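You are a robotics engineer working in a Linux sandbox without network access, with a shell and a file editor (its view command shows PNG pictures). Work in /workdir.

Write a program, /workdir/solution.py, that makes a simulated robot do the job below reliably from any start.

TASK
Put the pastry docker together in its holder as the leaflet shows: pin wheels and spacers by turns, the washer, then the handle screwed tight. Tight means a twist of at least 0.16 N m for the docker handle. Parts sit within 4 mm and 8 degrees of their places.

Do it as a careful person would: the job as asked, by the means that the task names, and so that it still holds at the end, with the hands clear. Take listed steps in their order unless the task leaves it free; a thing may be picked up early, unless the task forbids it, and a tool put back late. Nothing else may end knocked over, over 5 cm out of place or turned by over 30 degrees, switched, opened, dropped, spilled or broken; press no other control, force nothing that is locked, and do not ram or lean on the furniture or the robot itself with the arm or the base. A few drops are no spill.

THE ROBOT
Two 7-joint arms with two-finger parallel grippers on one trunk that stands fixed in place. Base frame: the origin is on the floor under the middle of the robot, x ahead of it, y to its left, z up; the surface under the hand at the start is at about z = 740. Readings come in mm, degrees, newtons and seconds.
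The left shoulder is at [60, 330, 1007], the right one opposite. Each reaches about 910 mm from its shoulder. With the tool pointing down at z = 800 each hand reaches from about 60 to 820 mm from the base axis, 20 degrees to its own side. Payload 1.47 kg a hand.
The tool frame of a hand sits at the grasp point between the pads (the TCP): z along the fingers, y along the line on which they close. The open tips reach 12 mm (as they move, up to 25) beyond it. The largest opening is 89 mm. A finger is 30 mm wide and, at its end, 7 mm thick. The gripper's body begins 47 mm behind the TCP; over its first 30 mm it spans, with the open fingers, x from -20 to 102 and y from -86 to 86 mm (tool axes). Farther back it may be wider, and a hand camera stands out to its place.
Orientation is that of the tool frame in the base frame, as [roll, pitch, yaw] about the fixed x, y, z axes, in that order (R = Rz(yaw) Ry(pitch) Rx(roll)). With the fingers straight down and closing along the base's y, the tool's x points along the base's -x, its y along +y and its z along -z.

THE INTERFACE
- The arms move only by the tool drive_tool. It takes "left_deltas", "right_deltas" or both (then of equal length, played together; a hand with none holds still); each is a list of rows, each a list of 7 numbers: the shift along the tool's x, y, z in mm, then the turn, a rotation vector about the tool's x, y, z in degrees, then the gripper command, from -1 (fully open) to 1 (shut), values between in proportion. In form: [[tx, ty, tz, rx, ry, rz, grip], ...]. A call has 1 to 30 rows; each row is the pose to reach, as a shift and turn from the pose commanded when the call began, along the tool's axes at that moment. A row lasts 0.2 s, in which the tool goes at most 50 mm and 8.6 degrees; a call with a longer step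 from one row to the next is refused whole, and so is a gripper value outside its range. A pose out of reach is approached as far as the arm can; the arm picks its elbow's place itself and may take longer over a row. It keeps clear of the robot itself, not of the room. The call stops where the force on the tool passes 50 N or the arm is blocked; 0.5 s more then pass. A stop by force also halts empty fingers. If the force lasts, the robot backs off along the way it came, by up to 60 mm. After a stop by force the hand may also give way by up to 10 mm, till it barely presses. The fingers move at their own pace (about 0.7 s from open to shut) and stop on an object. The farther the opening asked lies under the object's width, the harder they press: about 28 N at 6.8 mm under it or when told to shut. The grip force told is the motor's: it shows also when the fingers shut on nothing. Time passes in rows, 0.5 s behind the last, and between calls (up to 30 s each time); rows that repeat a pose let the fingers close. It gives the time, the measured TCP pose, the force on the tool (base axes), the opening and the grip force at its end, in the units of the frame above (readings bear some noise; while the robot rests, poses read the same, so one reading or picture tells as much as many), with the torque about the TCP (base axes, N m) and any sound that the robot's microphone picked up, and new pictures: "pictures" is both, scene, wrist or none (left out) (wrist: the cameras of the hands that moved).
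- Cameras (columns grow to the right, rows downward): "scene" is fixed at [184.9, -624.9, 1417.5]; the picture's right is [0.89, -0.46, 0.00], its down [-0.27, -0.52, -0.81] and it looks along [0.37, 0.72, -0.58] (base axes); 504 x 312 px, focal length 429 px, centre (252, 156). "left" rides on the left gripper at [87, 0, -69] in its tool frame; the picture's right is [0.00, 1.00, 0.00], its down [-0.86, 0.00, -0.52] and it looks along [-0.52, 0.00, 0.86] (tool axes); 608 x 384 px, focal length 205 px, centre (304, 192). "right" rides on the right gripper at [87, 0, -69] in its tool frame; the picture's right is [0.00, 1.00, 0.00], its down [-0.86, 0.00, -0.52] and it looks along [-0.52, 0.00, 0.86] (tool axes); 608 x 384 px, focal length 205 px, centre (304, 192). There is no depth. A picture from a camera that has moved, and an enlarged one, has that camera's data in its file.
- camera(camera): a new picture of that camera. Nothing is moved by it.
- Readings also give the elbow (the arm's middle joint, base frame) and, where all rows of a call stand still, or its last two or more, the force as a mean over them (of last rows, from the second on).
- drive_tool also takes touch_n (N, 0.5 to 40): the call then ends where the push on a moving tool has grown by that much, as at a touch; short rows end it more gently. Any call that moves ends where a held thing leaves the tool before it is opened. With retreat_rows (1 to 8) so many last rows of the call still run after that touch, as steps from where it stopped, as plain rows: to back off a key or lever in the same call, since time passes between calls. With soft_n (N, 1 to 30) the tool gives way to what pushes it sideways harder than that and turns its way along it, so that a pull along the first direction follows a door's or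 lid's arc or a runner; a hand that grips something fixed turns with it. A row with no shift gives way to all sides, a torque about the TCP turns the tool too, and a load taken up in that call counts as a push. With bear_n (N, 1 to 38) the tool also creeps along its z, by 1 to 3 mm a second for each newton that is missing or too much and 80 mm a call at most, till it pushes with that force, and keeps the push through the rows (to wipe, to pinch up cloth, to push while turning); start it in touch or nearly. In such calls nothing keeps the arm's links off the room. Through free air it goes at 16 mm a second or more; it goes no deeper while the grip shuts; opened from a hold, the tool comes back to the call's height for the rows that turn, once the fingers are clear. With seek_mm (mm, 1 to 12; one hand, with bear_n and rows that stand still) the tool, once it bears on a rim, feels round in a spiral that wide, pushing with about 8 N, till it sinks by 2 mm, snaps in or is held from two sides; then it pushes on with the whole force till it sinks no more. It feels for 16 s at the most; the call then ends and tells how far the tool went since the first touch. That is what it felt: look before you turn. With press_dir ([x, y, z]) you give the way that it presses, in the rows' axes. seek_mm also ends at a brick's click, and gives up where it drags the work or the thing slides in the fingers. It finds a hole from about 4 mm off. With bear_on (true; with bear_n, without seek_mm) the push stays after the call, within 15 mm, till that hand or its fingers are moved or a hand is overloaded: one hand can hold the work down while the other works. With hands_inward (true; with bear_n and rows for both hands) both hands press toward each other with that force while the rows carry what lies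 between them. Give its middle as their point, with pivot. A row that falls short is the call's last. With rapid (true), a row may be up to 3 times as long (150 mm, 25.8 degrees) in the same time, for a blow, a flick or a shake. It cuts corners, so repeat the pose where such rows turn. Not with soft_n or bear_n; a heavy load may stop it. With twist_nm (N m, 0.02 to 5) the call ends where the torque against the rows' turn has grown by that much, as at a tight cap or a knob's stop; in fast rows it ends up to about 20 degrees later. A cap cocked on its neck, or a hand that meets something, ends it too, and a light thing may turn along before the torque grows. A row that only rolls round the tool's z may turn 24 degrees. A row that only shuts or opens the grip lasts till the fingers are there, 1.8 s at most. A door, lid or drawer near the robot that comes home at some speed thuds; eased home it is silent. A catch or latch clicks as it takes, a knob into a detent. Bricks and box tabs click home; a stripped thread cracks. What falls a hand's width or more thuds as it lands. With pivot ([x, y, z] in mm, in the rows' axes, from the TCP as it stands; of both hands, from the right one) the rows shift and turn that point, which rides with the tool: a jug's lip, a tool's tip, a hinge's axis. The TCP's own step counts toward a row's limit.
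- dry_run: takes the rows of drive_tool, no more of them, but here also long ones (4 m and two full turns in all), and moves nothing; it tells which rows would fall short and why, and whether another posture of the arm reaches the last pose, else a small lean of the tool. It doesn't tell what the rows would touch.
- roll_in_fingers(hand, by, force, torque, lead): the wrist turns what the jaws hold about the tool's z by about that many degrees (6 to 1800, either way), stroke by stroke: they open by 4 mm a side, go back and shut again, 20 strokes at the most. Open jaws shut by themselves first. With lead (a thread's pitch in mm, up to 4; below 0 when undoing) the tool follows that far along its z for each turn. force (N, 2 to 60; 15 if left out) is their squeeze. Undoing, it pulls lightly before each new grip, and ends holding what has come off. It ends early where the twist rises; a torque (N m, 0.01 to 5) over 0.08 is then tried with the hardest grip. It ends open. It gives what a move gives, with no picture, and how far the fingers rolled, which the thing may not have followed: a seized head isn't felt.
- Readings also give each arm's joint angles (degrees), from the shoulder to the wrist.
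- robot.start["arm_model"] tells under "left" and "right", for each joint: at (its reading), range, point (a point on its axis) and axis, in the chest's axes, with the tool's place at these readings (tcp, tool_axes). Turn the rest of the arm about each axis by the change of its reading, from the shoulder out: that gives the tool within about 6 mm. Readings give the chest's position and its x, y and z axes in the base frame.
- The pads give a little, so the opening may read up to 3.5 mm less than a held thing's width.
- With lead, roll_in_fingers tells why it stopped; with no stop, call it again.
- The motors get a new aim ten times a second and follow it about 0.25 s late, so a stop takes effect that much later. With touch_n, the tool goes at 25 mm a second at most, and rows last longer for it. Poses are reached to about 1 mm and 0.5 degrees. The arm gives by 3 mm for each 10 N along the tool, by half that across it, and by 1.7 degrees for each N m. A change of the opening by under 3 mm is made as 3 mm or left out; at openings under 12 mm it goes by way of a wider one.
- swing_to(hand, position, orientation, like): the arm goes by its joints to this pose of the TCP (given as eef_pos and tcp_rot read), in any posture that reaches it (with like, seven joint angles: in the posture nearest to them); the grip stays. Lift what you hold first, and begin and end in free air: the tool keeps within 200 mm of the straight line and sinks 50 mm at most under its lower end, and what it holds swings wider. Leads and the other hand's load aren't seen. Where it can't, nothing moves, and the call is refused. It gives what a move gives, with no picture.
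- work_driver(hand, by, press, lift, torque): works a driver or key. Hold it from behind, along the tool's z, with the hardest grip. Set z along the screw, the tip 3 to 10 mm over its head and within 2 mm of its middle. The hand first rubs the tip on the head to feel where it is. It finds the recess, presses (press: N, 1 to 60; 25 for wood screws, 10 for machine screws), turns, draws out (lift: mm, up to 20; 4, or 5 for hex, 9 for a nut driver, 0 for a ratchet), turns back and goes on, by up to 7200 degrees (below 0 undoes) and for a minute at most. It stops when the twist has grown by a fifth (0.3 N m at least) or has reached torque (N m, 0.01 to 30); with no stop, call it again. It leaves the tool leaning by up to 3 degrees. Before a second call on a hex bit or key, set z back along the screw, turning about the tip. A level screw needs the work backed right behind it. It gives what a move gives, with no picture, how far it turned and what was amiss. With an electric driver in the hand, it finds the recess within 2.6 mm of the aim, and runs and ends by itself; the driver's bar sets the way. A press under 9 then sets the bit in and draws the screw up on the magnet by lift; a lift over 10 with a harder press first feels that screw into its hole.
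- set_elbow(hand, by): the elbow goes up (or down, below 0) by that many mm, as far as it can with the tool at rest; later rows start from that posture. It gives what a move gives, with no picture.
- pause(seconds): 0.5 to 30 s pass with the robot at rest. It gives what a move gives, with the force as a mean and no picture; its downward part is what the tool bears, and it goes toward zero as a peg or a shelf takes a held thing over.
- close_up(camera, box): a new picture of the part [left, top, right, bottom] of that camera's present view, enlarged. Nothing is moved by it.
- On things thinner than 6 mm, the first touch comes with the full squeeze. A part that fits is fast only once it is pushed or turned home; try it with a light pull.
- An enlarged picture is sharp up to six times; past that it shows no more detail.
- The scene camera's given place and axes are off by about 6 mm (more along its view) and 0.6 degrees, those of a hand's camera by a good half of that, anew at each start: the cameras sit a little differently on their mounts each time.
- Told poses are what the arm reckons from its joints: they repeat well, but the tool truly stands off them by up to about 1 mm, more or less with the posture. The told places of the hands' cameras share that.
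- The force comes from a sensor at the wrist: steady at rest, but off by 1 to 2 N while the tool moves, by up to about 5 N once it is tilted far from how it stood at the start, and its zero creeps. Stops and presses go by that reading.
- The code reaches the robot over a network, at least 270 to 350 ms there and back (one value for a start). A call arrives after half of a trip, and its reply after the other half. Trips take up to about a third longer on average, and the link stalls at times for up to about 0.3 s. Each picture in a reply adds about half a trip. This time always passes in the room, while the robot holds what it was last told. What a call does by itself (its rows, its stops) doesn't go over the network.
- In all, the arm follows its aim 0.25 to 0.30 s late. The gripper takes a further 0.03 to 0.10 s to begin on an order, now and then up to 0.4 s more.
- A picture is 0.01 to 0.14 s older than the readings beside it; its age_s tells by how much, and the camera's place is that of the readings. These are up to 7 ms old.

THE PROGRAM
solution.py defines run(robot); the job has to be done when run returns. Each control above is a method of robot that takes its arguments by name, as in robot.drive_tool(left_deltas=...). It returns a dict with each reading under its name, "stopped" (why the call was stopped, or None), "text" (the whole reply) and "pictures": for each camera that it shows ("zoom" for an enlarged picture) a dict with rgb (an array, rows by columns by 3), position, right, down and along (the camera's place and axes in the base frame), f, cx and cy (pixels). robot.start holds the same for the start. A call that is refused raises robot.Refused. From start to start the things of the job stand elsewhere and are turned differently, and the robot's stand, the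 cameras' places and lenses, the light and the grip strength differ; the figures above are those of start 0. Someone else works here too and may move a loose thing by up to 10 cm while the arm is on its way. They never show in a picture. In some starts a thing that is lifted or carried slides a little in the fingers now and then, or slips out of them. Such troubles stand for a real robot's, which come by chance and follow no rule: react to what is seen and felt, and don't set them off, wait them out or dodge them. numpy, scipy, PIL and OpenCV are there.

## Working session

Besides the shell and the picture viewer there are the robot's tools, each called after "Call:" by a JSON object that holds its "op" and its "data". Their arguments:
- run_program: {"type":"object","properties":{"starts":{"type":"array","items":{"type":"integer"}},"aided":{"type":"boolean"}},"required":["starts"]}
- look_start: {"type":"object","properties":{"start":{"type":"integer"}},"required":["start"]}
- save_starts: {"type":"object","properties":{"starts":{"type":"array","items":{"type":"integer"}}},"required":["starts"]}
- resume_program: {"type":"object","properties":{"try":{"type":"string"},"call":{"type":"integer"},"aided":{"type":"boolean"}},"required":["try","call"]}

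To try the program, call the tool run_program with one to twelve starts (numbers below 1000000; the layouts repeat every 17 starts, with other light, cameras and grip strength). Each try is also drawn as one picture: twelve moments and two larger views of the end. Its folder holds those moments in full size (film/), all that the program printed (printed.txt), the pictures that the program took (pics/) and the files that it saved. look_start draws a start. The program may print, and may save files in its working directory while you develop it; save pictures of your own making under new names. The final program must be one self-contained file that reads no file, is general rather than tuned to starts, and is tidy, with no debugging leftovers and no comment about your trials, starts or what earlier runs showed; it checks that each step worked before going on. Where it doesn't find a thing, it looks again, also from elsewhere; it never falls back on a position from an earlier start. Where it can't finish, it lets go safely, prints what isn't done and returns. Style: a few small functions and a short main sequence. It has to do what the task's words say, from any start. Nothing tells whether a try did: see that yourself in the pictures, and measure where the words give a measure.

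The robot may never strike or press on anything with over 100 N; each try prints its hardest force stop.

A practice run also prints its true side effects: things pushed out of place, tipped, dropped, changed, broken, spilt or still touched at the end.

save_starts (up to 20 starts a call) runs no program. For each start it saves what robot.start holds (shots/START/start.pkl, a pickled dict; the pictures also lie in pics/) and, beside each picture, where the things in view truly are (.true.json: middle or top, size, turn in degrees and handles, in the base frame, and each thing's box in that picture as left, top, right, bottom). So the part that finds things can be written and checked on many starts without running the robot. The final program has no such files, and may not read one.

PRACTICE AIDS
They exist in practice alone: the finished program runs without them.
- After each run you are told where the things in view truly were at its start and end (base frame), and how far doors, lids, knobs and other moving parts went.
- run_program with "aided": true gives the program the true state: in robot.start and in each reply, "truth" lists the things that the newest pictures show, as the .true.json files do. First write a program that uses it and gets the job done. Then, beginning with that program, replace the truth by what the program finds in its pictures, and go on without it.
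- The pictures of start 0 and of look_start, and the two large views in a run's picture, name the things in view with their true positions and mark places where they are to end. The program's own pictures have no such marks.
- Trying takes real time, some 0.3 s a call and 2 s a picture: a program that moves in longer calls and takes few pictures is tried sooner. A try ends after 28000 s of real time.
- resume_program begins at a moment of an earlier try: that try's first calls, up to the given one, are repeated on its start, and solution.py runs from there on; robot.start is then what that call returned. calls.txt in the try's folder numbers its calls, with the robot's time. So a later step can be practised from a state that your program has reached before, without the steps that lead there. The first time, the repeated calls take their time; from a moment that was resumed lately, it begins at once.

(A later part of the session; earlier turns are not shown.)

View /workdir/v/m.png

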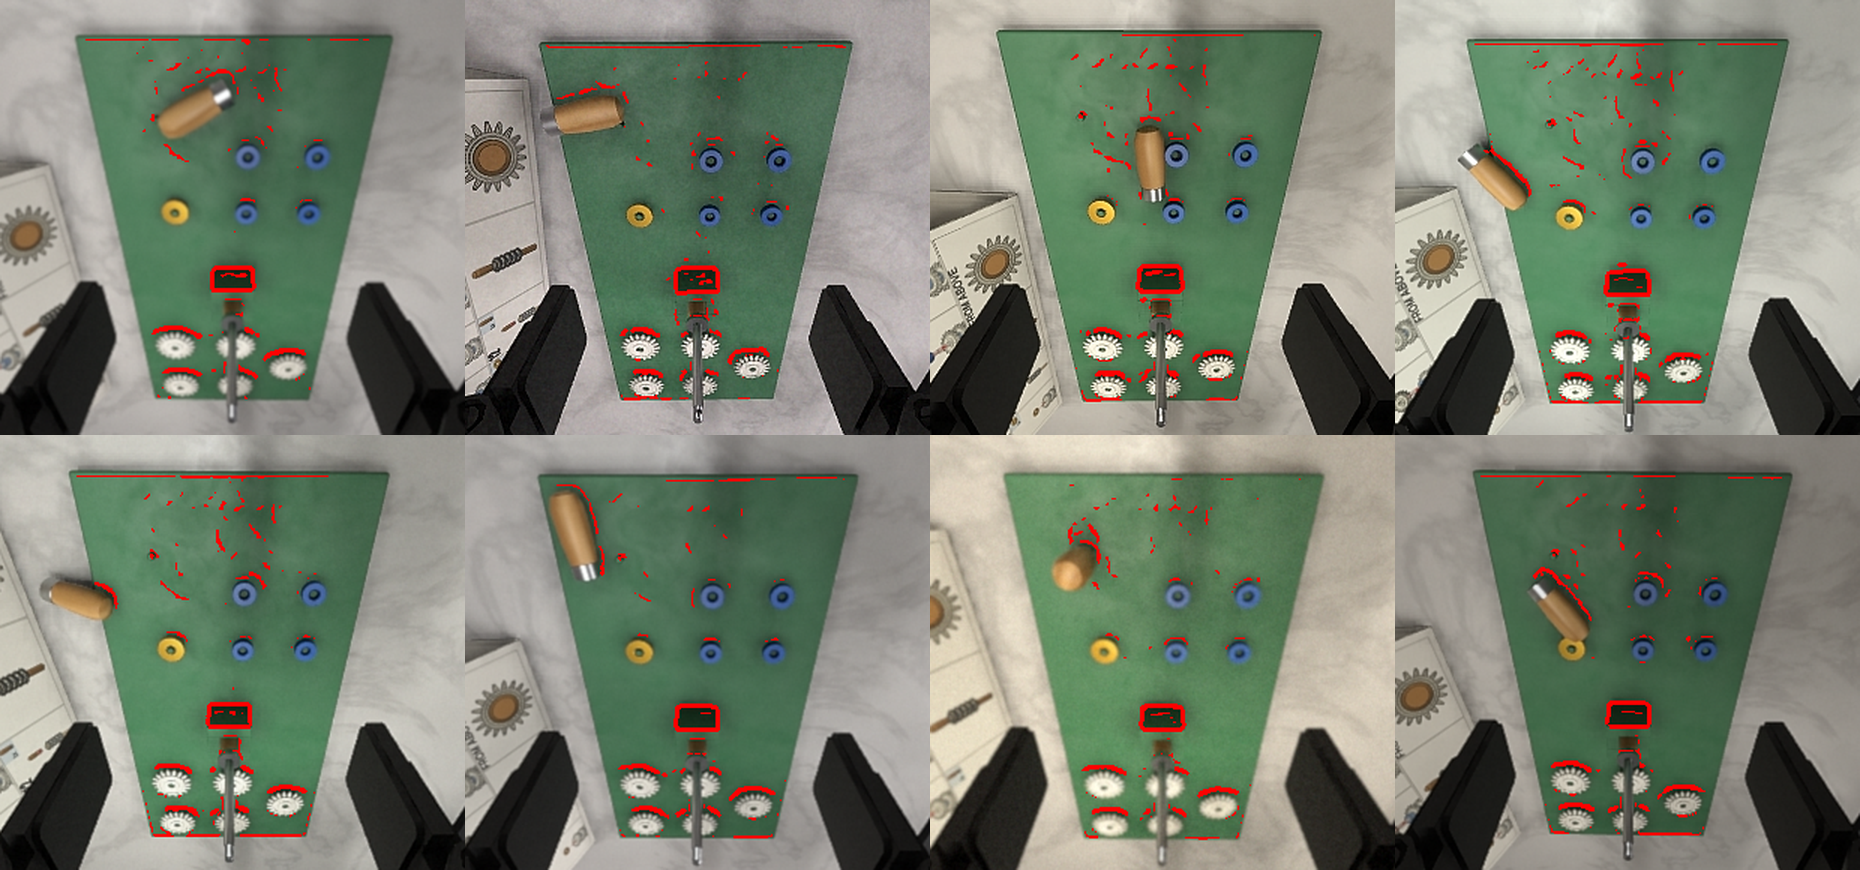

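```bash
cd /workdir && ls -la . dev runs && cat dev/p1_vision.py
```

```text
.:
total 40
drwxr-xr-x  8 agent agent 4096 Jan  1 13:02 .
drwxr-xr-x 22 root  root  4096 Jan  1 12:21 ..
drwxr-xr-x  2 agent agent 4096 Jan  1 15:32 dev
drwxr-xr-x  2 agent agent 4096 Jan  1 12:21 pics
drwxr-xr-x 16 agent agent 4096 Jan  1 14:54 runs
drwxr-xr-x 19 agent agent 4096 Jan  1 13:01 shots
-rw-r--r--  1 agent agent 6075 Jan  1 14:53 solution.py
drwxr-xr-x  3 agent agent 4096 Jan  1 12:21 start0
drwxr-xr-x  2 agent agent 4096 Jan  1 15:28 v

dev:
total 100
drwxr-xr-x 2 agent agent  4096 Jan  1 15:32 .
drwxr-xr-x 8 agent agent  4096 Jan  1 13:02 ..
-rw-r--r-- 1 agent agent  3345 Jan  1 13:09 base.py
-rw-r--r-- 1 agent agent   405 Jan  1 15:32 dbg.py
-rw-r--r-- 1 agent agent  1754 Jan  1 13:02 e1.py
-rw-r--r-- 1 agent agent  1372 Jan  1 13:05 e2.py
-rw-r--r-- 1 agent agent  2674 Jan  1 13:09 e3.py
-rw-r--r-- 1 agent agent  3189 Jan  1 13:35 e4.py
-rw-r--r-- 1 agent agent  3689 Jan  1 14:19 e45.py
-rw-r--r-- 1 agent agent   922 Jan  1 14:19 e5.py
-rw-r--r-- 1 agent agent  2730 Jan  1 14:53 e6.py
-rw-r--r-- 1 agent agent  1405 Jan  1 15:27 ld.py
-rw-r--r-- 1 agent agent   769 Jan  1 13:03 mont.py
-rw-r--r-- 1 agent agent 14970 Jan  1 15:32 p1_vision.py
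-rw-r--r-- 1 agent agent   902 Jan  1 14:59 t1.py
-rw-r--r-- 1 agent agent  1094 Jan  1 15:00 t2.py
-rw-r--r-- 1 agent agent  1132 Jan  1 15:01 t3.py
-rw-r--r-- 1 agent agent  1140 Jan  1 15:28 t4.py
-rw-r--r-- 1 agent agent  1671 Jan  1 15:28 t5.py
-rw-r--r-- 1 agent agent  1721 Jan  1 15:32 t6.py
-rw-r--r-- 1 agent agent  6986 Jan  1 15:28 vis.py

runs:
total 64
drwxr-xr-x 16 agent agent 4096 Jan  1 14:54 .
drwxr-xr-x  8 agent agent 4096 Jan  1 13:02 ..
drwxr-xr-x  3 agent agent 4096 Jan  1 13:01 002_start1
drwxr-xr-x  4 agent agent 4096 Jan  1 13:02 003_start0
drwxr-xr-x  4 agent agent 4096 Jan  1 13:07 004_start0
drwxr-xr-x  4 agent agent 4096 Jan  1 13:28 005_start0
drwxr-xr-x  4 agent agent 4096 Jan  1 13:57 006_start0
drwxr-xr-x  4 agent agent 4096 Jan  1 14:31 007_start0
drwxr-xr-x  4 agent agent 4096 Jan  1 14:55 008_start0
drwxr-xr-x  4 agent agent 4096 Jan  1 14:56 008_start12
drwxr-xr-x  4 agent agent 4096 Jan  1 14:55 008_start15
drwxr-xr-x  4 agent agent 4096 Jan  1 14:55 008_start2
drwxr-xr-x  4 agent agent 4096 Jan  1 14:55 008_start3
drwxr-xr-x  4 agent agent 4096 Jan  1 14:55 008_start5
drwxr-xr-x  4 agent agent 4096 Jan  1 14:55 008_start6
drwxr-xr-x  4 agent agent 4096 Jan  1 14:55 008_start9
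"""Puts the pastry docker together: pin wheels and spacers by turns, the washer, then the handle.

Things are found by colour and pattern in the hand cameras and then located by fitting their
outlines to close-ups. Lengths are in mm and angles in degrees, in the base frame unless noted.
"""
from collections import namedtuple

import cv2
import numpy as np
from scipy.signal import fftconvolve
from scipy.spatial import cKDTree
from scipy.spatial.transform import Rotation

# A turned part: its outer profile and visible rims as (radius, height), and the least match that counts.
Shape = namedtuple("Shape", "name radius length profile rims bore pins least")
Thing = namedtuple("Thing", "shape centre turn match")

WHEEL = Shape("pin wheel", 28.5, 10, [(20, -5), (21, -4), (21, 4), (20, 5)],
              [(21, -4), (21, 4), (17.5, 5), (11, 5), (6.5, 5), (5.5, 4)], 5.5, 18, 0.2)
SPACER = Shape("spacer", 12, 10, [(11.3, -5), (11.9, -4.4), (11.9, 4.4), (11.3, 5)],
               [(r, s * h) for r, h in ((11.9, 4.4), (11.3, 5), (6.5, 5), (5.5, 4)) for s in (-1, 1)], 5.5, 0, 0.4)
WASHER = Shape("washer", 15, 2, [(14.6, -1), (15, -0.6), (15, 0.6), (14.6, 1)],
               [(15, -0.6), (15, 0.6), (14.6, 1), (5.9, 1), (5.5, 0.6), (5.5, -0.6)], 5.5, 0, 0.35)
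HANDLE = Shape("handle", 14.5, 73,
               [(12.8, -36.5), (12.8, -24), (12.3, -23.5), (14.4, -2), (14.4, 23.5), (11, 33), (4, 36.5)],
               [(12.8, -36.5), (12.3, -23.5), (14.4, 23.5), (11, 33)], 0, 0, 0.28)
AXLE = Shape("axle", 5, 105,
             [(13, -113), (13, -105), (5, -104.9), (5, -13.5), (3.8, -12), (3.8, -1), (3, 0)],
             [(13, -105), (5, -104.9), (5, -13.5), (3, 0)], 0, 0, 0.25)

# Colours as (log red / green, log blue / green), relative to the board's.
COLOURS = {"board": (0, 0), "grey": (0.37, 0.24), "handle": (0.6, -0.12), "washer": (0.58, -0.65), "spacer": (0, 0.68)}
BOARD_GREEN = np.array([-0.35, -0.27])
TABLE_TOP = 740.0
BOARD_TOP = TABLE_TOP + 15
UP = np.array([0.0, 0.0, 1.0])


# ---------------------------------------------------------------- geometry

def unit(v):
    return v / np.maximum(np.linalg.norm(v, axis=-1, keepdims=True), 1e-9)


def polar(radius, angle, height=0.0):
    angle = np.radians(angle)
    return np.stack(np.broadcast_arrays(radius * np.cos(angle), radius * np.sin(angle), height), -1)


def azimuth(v):
    return np.degrees(np.arctan2(v[1], v[0]))


def wrap(angle):
    return (angle + 180) % 360 - 180


def between(a, b):
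    return np.degrees(np.arccos(np.clip(unit(a) @ unit(b), -1, 1)))


def turned(axis, angle):
    return Rotation.from_euler(axis, angle, degrees=True).as_matrix()


def aligning(source, target):
    """The smallest rotation that takes one direction to another."""
    return Rotation.align_vectors([target], [source])[0].as_matrix()


def strokes_along(points, step):
    """A polyline cut into short strokes."""
    pieces = []
    for a, b in zip(points[:-1], points[1:]):
        marks = np.linspace(a, b, max(1, round(np.linalg.norm(np.subtract(b, a)) / step)) + 1)
        pieces.append(np.stack([marks[:-1], marks[1:]], 1))
    return np.concatenate(pieces)


def outline(shape, eye):
    """The edges of a shape that show from an eye, as strokes, both in the shape's own frame."""
    strokes = []
    for radius, height in shape.rims:
        rim = polar(radius, np.linspace(0, 360, max(20, int(2.5 * radius))), height)
        strokes.append(np.stack([rim[:-1], rim[1:]], 1))
    for (r0, h0), (r1, h1) in zip(shape.profile[:-1], shape.profile[1:]):
        graze = (r0 + (eye[2] - h0) * (r1 - r0) / (h1 - h0)) / max(np.hypot(*eye[:2]), 1e-6)
        if abs(graze) < 1 and h1 - h0 > 0.9:
            for angle in azimuth(eye) + np.degrees(np.arccos(graze)) * np.array([-1, 1]):
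                strokes.append(strokes_along([polar(r0, angle, h0), polar(r1, angle, h1)], 1.8))
    for pin in polar(1.0, np.linspace(0, 360, shape.pins, endpoint=False)):
        wide = unit(np.cross(pin, eye))
        corners = [22 * pin - 2.7 * wide, 28.8 * pin - 1.3 * wide, 28.8 * pin + 1.3 * wide, 22 * pin + 2.7 * wide]
        strokes.append(strokes_along(corners, 3))
    strokes = np.concatenate(strokes)
    middles = strokes.mean(1)
    sight = middles + np.geomspace(0.5, 80, 24)[:, None, None] * unit(eye - middles)
    off_axis = np.hypot(sight[..., 0], sight[..., 1])
    radii, heights = np.transpose(shape.profile)
    solid = (off_axis < np.interp(sight[..., 2], heights, radii, 0, 0) - 0.15) & (off_axis >= 1.03 * shape.bore)
    return strokes[~solid.any(0)]


def finger_outline(gap):
    """The edges of both fingers as the hand's camera sees them, in the tool frame."""
    lines = [([(12, 0, 10.4), (-12, 0, 10.4)], 1.5), ([(-13.8, 0, 8.5), (-13.8, 0, -24)], 1.5),
             ([(15, 3, 10.9), (15, 7.4, 10.9)], 0.5), ([(15, 7.75, 10.2), (15, 8.05, -4.5)], 1.5),
             ([(15, 9, -7), (15, 9.4, -20)], 1.5)]
    finger = np.concatenate([strokes_along(*line) for line in lines]) + [0, gap / 2, 0]
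    return np.concatenate([finger, finger * [1, -1, 1]])


def surface(thing):
    """Points on a thing's outer wall."""
    shape = thing.shape
    heights = np.linspace(-shape.length / 2, shape.length / 2, max(2, shape.length // 5))
    radii = np.interp(heights, *np.transpose(shape.profile)[::-1]) + (7.5 if shape.pins else 0)
    return polar(radii[:, None], np.arange(0, 360, 15), heights[:, None]).reshape(-1, 3) @ thing.turn.T + thing.centre


# ---------------------------------------------------------------- pictures

class View:
    """A picture together with its camera."""

    def __init__(self, picture, shift=0.0, green=BOARD_GREEN):
        self.light = np.log(picture["rgb"].astype(np.float32) + 10)
        self.eye = np.asarray(picture["position"], float) + shift
        self.axes = np.array([picture["right"], picture["down"], picture["along"]], float)
        self.focal = picture["f"]
        self.middle = np.array([picture["cx"], picture["cy"]]) - 0.5
        self.green = green
        self.blurred = {}

    def pixel(self, points):
        local = (points - self.eye) @ self.axes.T
        return local[..., :2] / np.maximum(local[..., 2:], 1.0) * self.focal + self.middle

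    def scale(self, point):
        """Pixels per mm at a point."""
        return self.focal / max((point - self.eye) @ self.axes[2], 1.0)

    def at_height(self, point, height):
        """Where the line of sight through a point crosses a level."""
        return self.eye + (point - self.eye) * (height - self.eye[2]) / (point[..., 2:] - self.eye[2])

    def sample(self, layer, points):
        return cv2.remap(layer, np.float32(self.pixel(points)), None, cv2.INTER_LINEAR)

    def hue(self):
        light = cv2.GaussianBlur(self.light, (0, 0), 0.8)
        return light[..., ::2] - light[..., 1:2]

    def colour(self, name):
        """1 where the picture is nearest to the named colour, else 0."""
        hue = self.hue() - np.float32(self.green)
        distances = [np.sum((hue - np.float32(colour)) ** 2, 2) for colour in COLOURS.values()]
        return np.float32(np.argmin(distances, 0) == list(COLOURS).index(name))

    def ridges(self):
        """Edges thinned to lines: their strength, and their direction as a doubled angle."""
        light = cv2.GaussianBlur(np.log(np.exp(self.light) + 10), (0, 0), 1.3)
        slope = cv2.Sobel(light, -1, 1, 0, scale=0.125) + 1j * cv2.Sobel(light, -1, 0, 1, scale=0.125)
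        doubled = (slope ** 2).sum(2)
        steep, across = np.float32(np.sqrt(np.abs(doubled))), np.exp(0.5j * np.angle(doubled))
        rows, columns = np.indices(steep.shape)
        sides = [cv2.remap(steep, np.float32(columns + s * across.real), np.float32(rows + s * across.imag),
                           cv2.INTER_LINEAR) for s in (-1, 1)]
        noise = 0.012 + 2 * np.median(steep)
        lines = -across ** 2 * (steep >= np.maximum(*sides)) * steep ** 2 / (steep ** 2 + noise ** 2)
        return np.float32(np.dstack([lines.real, lines.imag]))

    def edges(self, blur):
        """The edge lines, widened to about that many pixels."""
        blur = 2 ** (round(2 * np.log2(max(blur, 1.0))) / 2)
        if not self.blurred:
            self.blurred[0] = self.ridges()
        if blur not in self.blurred:
            wide = cv2.GaussianBlur(self.blurred[0], (0, 0), blur) * np.float32(2.5 * blur)
            self.blurred[blur] = wide / np.maximum(np.linalg.norm(wide, axis=2, keepdims=True), 1)
        return self.blurred[blur]

    def match(self, strokes, blur):
        """For each set of strokes, the share that lies along edges of the picture."""
        ends = np.float32(self.pixel(strokes))
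        dx, dy = np.moveaxis(ends[:, :, 1] - ends[:, :, 0], -1, 0)
        seen = cv2.remap(self.edges(blur), (ends[:, :, 0] + ends[:, :, 1]) / 2, None, cv2.INTER_LINEAR)
        return np.mean((seen[..., 0] * (dx * dx - dy * dy) + seen[..., 1] * 2 * dx * dy) / (dx * dx + dy * dy + 1e-9), 1)


def fit(model, views, centre, turn, spread, lean):
    """Searches round a pose for the one whose strokes best match the views: (centre, turn, match).

    The rows of spread are the shifts to expect; lean holds the turns to expect about the model's axes.
    """
    random = np.random.default_rng(0)
    scatter = np.diag(np.r_[0, 0, 0, np.radians(lean) ** 2])
    scatter[:3, :3] = np.transpose(spread) @ spread
    weights = np.log(26 / np.arange(1, 26)) / np.log(26 / np.arange(1, 26)).sum()
    for step in range(15):
        tries = random.multivariate_normal(np.zeros(6), scatter, 2500 if step < 2 else 350, check_valid="ignore")
        tries[0] = 0
        turns = turn @ Rotation.from_rotvec(tries[:, 3:]).as_matrix()
        matches = 0
        for view in views:
            strokes = model(turn.T @ (view.eye - centre)).reshape(-1, 3) @ turns.transpose(0, 2, 1)
            strokes = (strokes + (centre + tries[:, :3])[:, None]).reshape(len(tries), -1, 2, 3)
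            matches = matches + view.match(strokes, view.scale(centre) * max(1.3 * 0.8 ** step, 0.25)) / len(views)
        best = tries[np.argsort(-matches)[:25]]
        move = best[0] if step < 2 else weights @ best
        scatter = 0.25 * scatter + 0.75 * (best - move).T @ ((best - move) * weights[:, None])
        centre, turn = centre + move[:3], turn @ Rotation.from_rotvec(move[3:]).as_matrix()
    return centre, turn, float(matches.max())


def refit(view, thing, shift, lean):
    """A thing's pose as a view shows it, from a guess that is good to about that shift and lean."""
    shape = thing.shape
    sight = aligning(UP, unit(thing.centre - view.eye)).T
    spread = sight * [[shift], [shift], [1.7 * shift]]
    pose = fit(lambda eye: outline(shape, eye), [view], thing.centre, thing.turn, spread, [lean, lean, 8 * bool(shape.pins)])
    return Thing(shape, *pose)


def believable(thing):
    return thing.match > thing.shape.least


def level_grid(centre, reach, height):
    """Points 1 mm apart on a level square."""
    steps = np.arange(-reach, reach + 1.0)
    return np.dstack(np.broadcast_arrays(centre[0] + steps[:, None], centre[1] + steps, height))


def board_corners(views):
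    """The corners of the green board's top, or None if the views don't show it."""
    grid = level_grid([600, 0], 600, BOARD_TOP)
    green = np.uint8(np.max([view.sample(view.colour("board"), grid) for view in views], 0) > 0.5)
    count, labels, stats, _ = cv2.connectedComponentsWithStats(cv2.morphologyEx(green, cv2.MORPH_OPEN, np.ones((9, 9))))
    if count < 2 or stats[1:, cv2.CC_STAT_AREA].max() < 30000:
        return None
    points = grid[labels == 1 + np.argmax(stats[1:, cv2.CC_STAT_AREA])][:, :2]
    return cv2.boxPoints(cv2.minAreaRect(np.float32(points)))


def inside(corners, point):
    """How far a point lies within the board's outline; negative outside."""
    return cv2.pointPolygonTest(corners, (float(point[0]), float(point[1])), True)


def likeness(view, shape, grid):
    """How much each place of a level grid looks like the middle of such a part; over 1 is a likely one."""
    if not shape.pins:
        return cv2.GaussianBlur(view.sample(view.colour(shape.name), grid), (0, 0), 0.7 * shape.radius) / 0.2
    around = level_grid([0, 0], 30, 0)[..., :2] @ [1, 1j]
    band = np.exp(-0.5 * ((np.abs(around) - 25) / 2.5) ** 2)
    light = view.sample(view.light[..., 0], grid)
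    pins = np.abs(fftconvolve(light, band * np.exp(1j * shape.pins * np.angle(around)) / band.sum(), "same"))
    fine = (light - cv2.GaussianBlur(light, (0, 0), 3)) ** 2
    contrast = np.sqrt(np.abs(fftconvolve(fine, band / band.sum(), "same")))
    return cv2.GaussianBlur(pins / (contrast + 0.02), (0, 0), 2) / 0.2


def sightings(view, shape, centre, reach):
    """The places near the centre where the view seems to show such a part, with their likeness."""
    grid = level_grid(centre, reach, BOARD_TOP + 11)
    like = np.float32(likeness(view, shape, grid))
    size = 2 * int(0.8 * shape.radius) + 1
    peaks = (like >= cv2.dilate(like, np.ones((size, size)))) & (like > 1)
    found = []
    for value, point in sorted(zip(like[peaks], grid[peaks]), key=lambda peak: -peak[0]):
        if all(np.linalg.norm(point - other) > 1.5 * shape.radius for other in found):
            found.append(point)
    return found


def guesses(view, shape, point):
    """The ways in which a part seen near that point may be lying, the likeliest first."""
    if shape is not HANDLE:
        on_edge = [aligning(UP, polar(1, angle)) for angle in range(0, 180, 30)] if shape is SPACER else []
        return [Thing(shape, point, turn, 0) for turn in [np.eye(3)] + on_edge]
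    grid = level_grid(point, 55, BOARD_TOP + shape.radius)
    wood = grid[view.sample(view.colour("handle"), grid) > 0.5]
    if len(wood) < 200:
        return []
    middle, along = wood.mean(0), np.linalg.eigh(np.cov(wood.T))[1][:, -1]
    lying = [Thing(shape, middle - 6 * tail, aligning(UP, tail), 0) for tail in (along, -along)]
    return lying + [Thing(shape, view.at_height(middle, BOARD_TOP + 46) - 9.5 * UP, np.eye(3), 0)]


def recognise(view, shape, point):
    """The part that a close-up shows near that point, or None."""
    fits = []
    for guess in guesses(view, shape, point):
        fits.append(refit(view, guess, 4, 10))
        if shape is not HANDLE and fits[-1].match > 1.5 * shape.least:
            break
    fits = [thing for thing in fits if believable(thing) and TABLE_TOP - 12 < surface(thing)[:, 2].min() < BOARD_TOP + 25]
    return max(fits, key=lambda thing: thing.match, default=None)


def bumps(view, centre, reach):
    """Points of the pegs and stands on the board, which show as sharp edges within its green."""
    grid = level_grid(centre, reach, BOARD_TOP + 5)
    green = cv2.morphologyEx(view.sample(view.colour("board"), grid), cv2.MORPH_CLOSE, np.ones((7, 7)))
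    sharp = view.sample(np.linalg.norm(view.edges(1), axis=2), grid)
    return grid[(cv2.erode(green, np.ones((7, 7))) > 0.5) & (sharp > 0.5)]
```

```bash
cd /workdir && cat dev/base.py dev/ld.py dev/dbg.py dev/mont.py; cat dev/t6.py
```

```text
import numpy as np, pickle, time
import cv2
from PIL import Image
from scipy.spatial.transform import Rotation as Rot

DOWN = np.diag([-1.0, 1.0, -1.0])

def rz(d): return Rot.from_euler('z', d, degrees=True).as_matrix()
def ry(d): return Rot.from_euler('y', d, degrees=True).as_matrix()
def rx(d): return Rot.from_euler('x', d, degrees=True).as_matrix()

class Arm:
    def __init__(s, robot, side):
        s.robot, s.side = robot, side
        s.last = robot.start
        s.p, s.R = s.measured()
        s.grip = -1.0
    def measured(s):
        r = s.last
        return np.array(r[s.side+'_eef_pos']), Rot.from_euler('xyz', r[s.side+'_tcp_rot'], degrees=True).as_matrix()
    def rows(s, p, R, grip, step=45, turn=8):
        dp = s.R.T @ (np.array(p, float) - s.p)
        rv = Rot.from_matrix(s.R.T @ R).as_rotvec(degrees=True)
        n = int(max(1, np.ceil(np.linalg.norm(dp)/step), np.ceil(np.linalg.norm(rv)/turn)))
        return [[*map(float, dp*k/n), *map(float, rv*k/n), float(grip)] for k in range(1, n+1)]
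    def move(s, p=None, R=None, grip=None, step=45, turn=8, hold=0, **kw):
        p = s.p if p is None else np.array(p, float)
        R = s.R if R is None else R
        if grip is not None: s.grip = grip
        while True:
            rows = s.rows(p, R, s.grip, step, turn)
            fin = len(rows) + hold <= 30
            rows = rows + [rows[-1]]*hold if fin else rows[:min(25,len(rows))]
            s.last = s.robot.drive_tool(**{s.side+'_deltas': rows}, **kw)
            e = np.array(rows[-1])
            s.p, s.R = s.p + s.R @ e[:3], s.R @ Rot.from_rotvec(e[3:6], degrees=True).as_matrix()
            mp, mR = s.measured()
            if s.last['stopped']:
                print('STOPPED', s.last['stopped'])
                s.p, s.R = mp, mR
                return s.last
            if np.linalg.norm(mp - s.p) > 4:
                print('SHORT', s.p.round(1), mp)
                s.p, s.R = mp, mR
                return s.last
            if fin: return s.last
    def say(s, tag=''):
        r = s.last
        print(tag, 't', r['time'], 'cmd', s.p.round(1), 'pos', r[s.side+'_eef_pos'], r[s.side+'_tcp_rot'], 'F', r[s.side+'_force'], 'T', r[s.side+'_ft_torque'], 'gap', r[s.side+'_finger_gap'], r[s.side+'_finger_force'], 'J', r[s.side+'_joint angles'])

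def project(pic, P):
    d = np.asarray(P, float) - pic['position']
    z = d @ pic['along']
    return np.stack([pic['cx'] + pic['f']*(d @ pic['right'])/z, pic['cy'] + pic['f']*(d @ pic['down'])/z], -1)

def keep(name, r):
    pickle.dump(r, open(name+'.pkl','wb'))

def zoom(robot, cam, pic, P, half, name):
    u, v = project(pic, P)
    box = [int(max(0,u-half*608/384)), int(max(0,v-half)), int(min(608,u+half*608/384)), int(min(384,v+half))]
    r = robot.close_up(camera=cam, box=box)
    z = r['pictures']['zoom']
    Image.fromarray(z['rgb']).save(name+'.png')
    keep(name, r)
    return z

def gcmd(gap): return float(np.clip(1 - gap/44.4, -1, 1))
def ext(gap): return float(np.interp(gap, [0,12.8,23.9,36,48.8,61.9,76,88.7], [24.5,25.5,25.5,24.6,23.3,20.9,17.1,12.3]))
def things(r, name): return [t for t in r['truth'] if t['name']==name]
def spin(A, yaw0, yaw1, p):
    n = int(np.ceil(abs(yaw1-yaw0)/135)); p0 = A.p.copy()
    for k in range(1, n+1):
        A.move(p0 + (np.array(p)-p0)*k/n, rz(yaw0+(yaw1-yaw0)*k/n) @ DOWN)
import pickle, numpy as np, cv2
from PIL import Image, ImageDraw
def load(s, run='008'): return pickle.load(open(f'/workdir/runs/{run}_start{s}/data.pkl','rb'))
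def sheet(ims, out, cols=4, size=(456,288), labels=None):
    w,h=size
    W=Image.new('RGB',(w*cols,h*((len(ims)+cols-1)//cols)))
    for k,im in enumerate(ims):
        im=Image.fromarray(np.ascontiguousarray(im)).convert('RGB'); s=min(w/im.width,h/im.height)
        W.paste(im.resize((int(im.width*s),int(im.height*s)),Image.LANCZOS),((k%cols)*w,(k//cols)*h))
        if labels: ImageDraw.Draw(W).text(((k%cols)*w+3,(k//cols)*h+3),str(labels[k]),fill=(255,0,255))
    W.save(out)
from scipy.spatial.transform import Rotation as Rot
def true_pic(d, x):
    R=d['tcp'][1]; Q=R@Rot.from_rotvec(np.radians(x[3:6])).as_matrix()@R.T
    p=dict(d['pic']); p['position']=p['position']+R@x[:3]
    for k in ('right','down','along'): p[k]=Q@p[k]
    return p
def ortho(pic, c, e1, e2, half, ppm, gamma=1):
    from base import project
    s=(np.arange(2*half*ppm)+.5)/ppm-half
    P=np.array(c)+s[None,:,None]*np.array(e1)+s[:,None,None]*np.array(e2)
    uv=project(pic,P).astype(np.float32)-.5
    return (255*(cv2.remap(pic['rgb'],uv[...,0],uv[...,1],cv2.INTER_CUBIC)/255.)**gamma).astype(np.uint8)
def grid(im,ppm,step=5):
    im=im.copy()
    for k in range(0,im.shape[0],ppm*step):
        im[k,::4]=(255,0,0); im[::4,k]=(255,0,0)
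    return im
def draw(view, thing, col=(255,0,0), im=None):
    im = np.uint8(np.clip(np.exp(view.light)-10+.5,0,255)) if im is None else im
    st = outline(thing.shape, thing.turn.T @ (view.eye - thing.centre)) @ thing.turn.T + thing.centre
    for a, b in np.clip(view.pixel(st),-2000,2000)*16:
        cv2.line(im, tuple(int(x) for x in a), tuple(int(x) for x in a+(b-a)*.6), col, 1, cv2.LINE_AA, 4)
    return im
import sys
from PIL import Image, ImageDraw
def mont(files, out, cols=2, size=None):
    ims=[Image.open(f).convert('RGB') for f in files]
    w,h = size or (max(i.width for i in ims), max(i.height for i in ims))
    W=Image.new('RGB',(w*cols,h*((len(ims)+cols-1)//cols)))
    for k,(im,f) in enumerate(zip(ims,files)):
        if size: 
            s=min(w/im.width,h/im.height); im=im.resize((int(im.width*s),int(im.height*s)),Image.LANCZOS)
        W.paste(im,((k%cols)*w,(k//cols)*h))
        ImageDraw.Draw(W).text(((k%cols)*w+3,(k//cols)*h+3),f.split('/')[-1],fill=(255,0,255))
    W.save(out)
if __name__=='__main__':
    a=sys.argv
    sz=None
    if 'x' in a[2]:
        c,w,h=map(int,a[2].split('x')); sz=(w,h)
    else: c=int(a[2])
    mont(a[3:],a[1],c,sz)
import sys,time; sys.path.insert(0,'dev')
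from ld import *; from p1_vision import *
exec(open('dev/dbg.py').read())
np.set_printoptions(precision=1,suppress=True,linewidth=220)
SH=pickle.load(open('v/shift.pkl','rb'))
ims=[]
for s in [0,2,3,5,6,9,12,15]:
    D=load(s); V=lambda n:View(D[n]['pic'],D[n]['tcp'][1]@SH[s,D[n]['side']])
    st=pickle.load(open(f'shots/{s}/start.pkl','rb'))
    tr=D['right_survey']['truth']; g=lambda n:[np.array(t['centre']) for t in tr if t['name']==n]
    ax=g('brass washer')[0]+[-65,110,0]
    c0=board_corners([View(p) for p in st['pictures'].values()]); 
    print('==',s,'board',c0.mean(0)-ax[:2],[board_corners([V(n)]).mean(0)-ax[:2] for n in ('left_survey','right_survey')])
    for sh,n,name in ((WHEEL,'left_survey','pin wheel'),(WHEEL,'right_survey','pin wheel'),(SPACER,'right_survey','spacer'),(WASHER,'right_survey','brass washer'),(HANDLE,'right_survey','docker handle')):
        v=V(n); t=time.time(); grid=level_grid(ax,400,766.); like=likeness(v,sh,grid); P=sightings(v,sh,ax,400)
        T=[np.array(t['centre']) for t in D[n]['truth'] if t['name']==name]
        val=lambda p: float(like[int(round(p[0]-ax[0]+400)),int(round(p[1]-ax[1]+400))])
        dist=lambda p: min(np.linalg.norm((p-t)[:2]) for t in T)
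        print('  ',sh.name,n[0],len(T),'true',[(round(val(p),1),int(dist(p))) for p in P if dist(p)<20],'false',len([p for p in P if dist(p)>=20]),[(round(val(p),1),int(inside(c0,p))) for p in P if dist(p)>=20 and inside(c0,p)>-60][:8])
    v=V('right_survey'); im=D['right_survey']['pic']['rgb'].copy()
    for u in v.pixel(bumps(v,ax,400)): im[int(u[1]+.5)%384,int(u[0]+.5)%608]=(255,0,0)
    ims.append(im[40:330,150:460])
sheet(ims,'v/m.png',4,(465,435))
```

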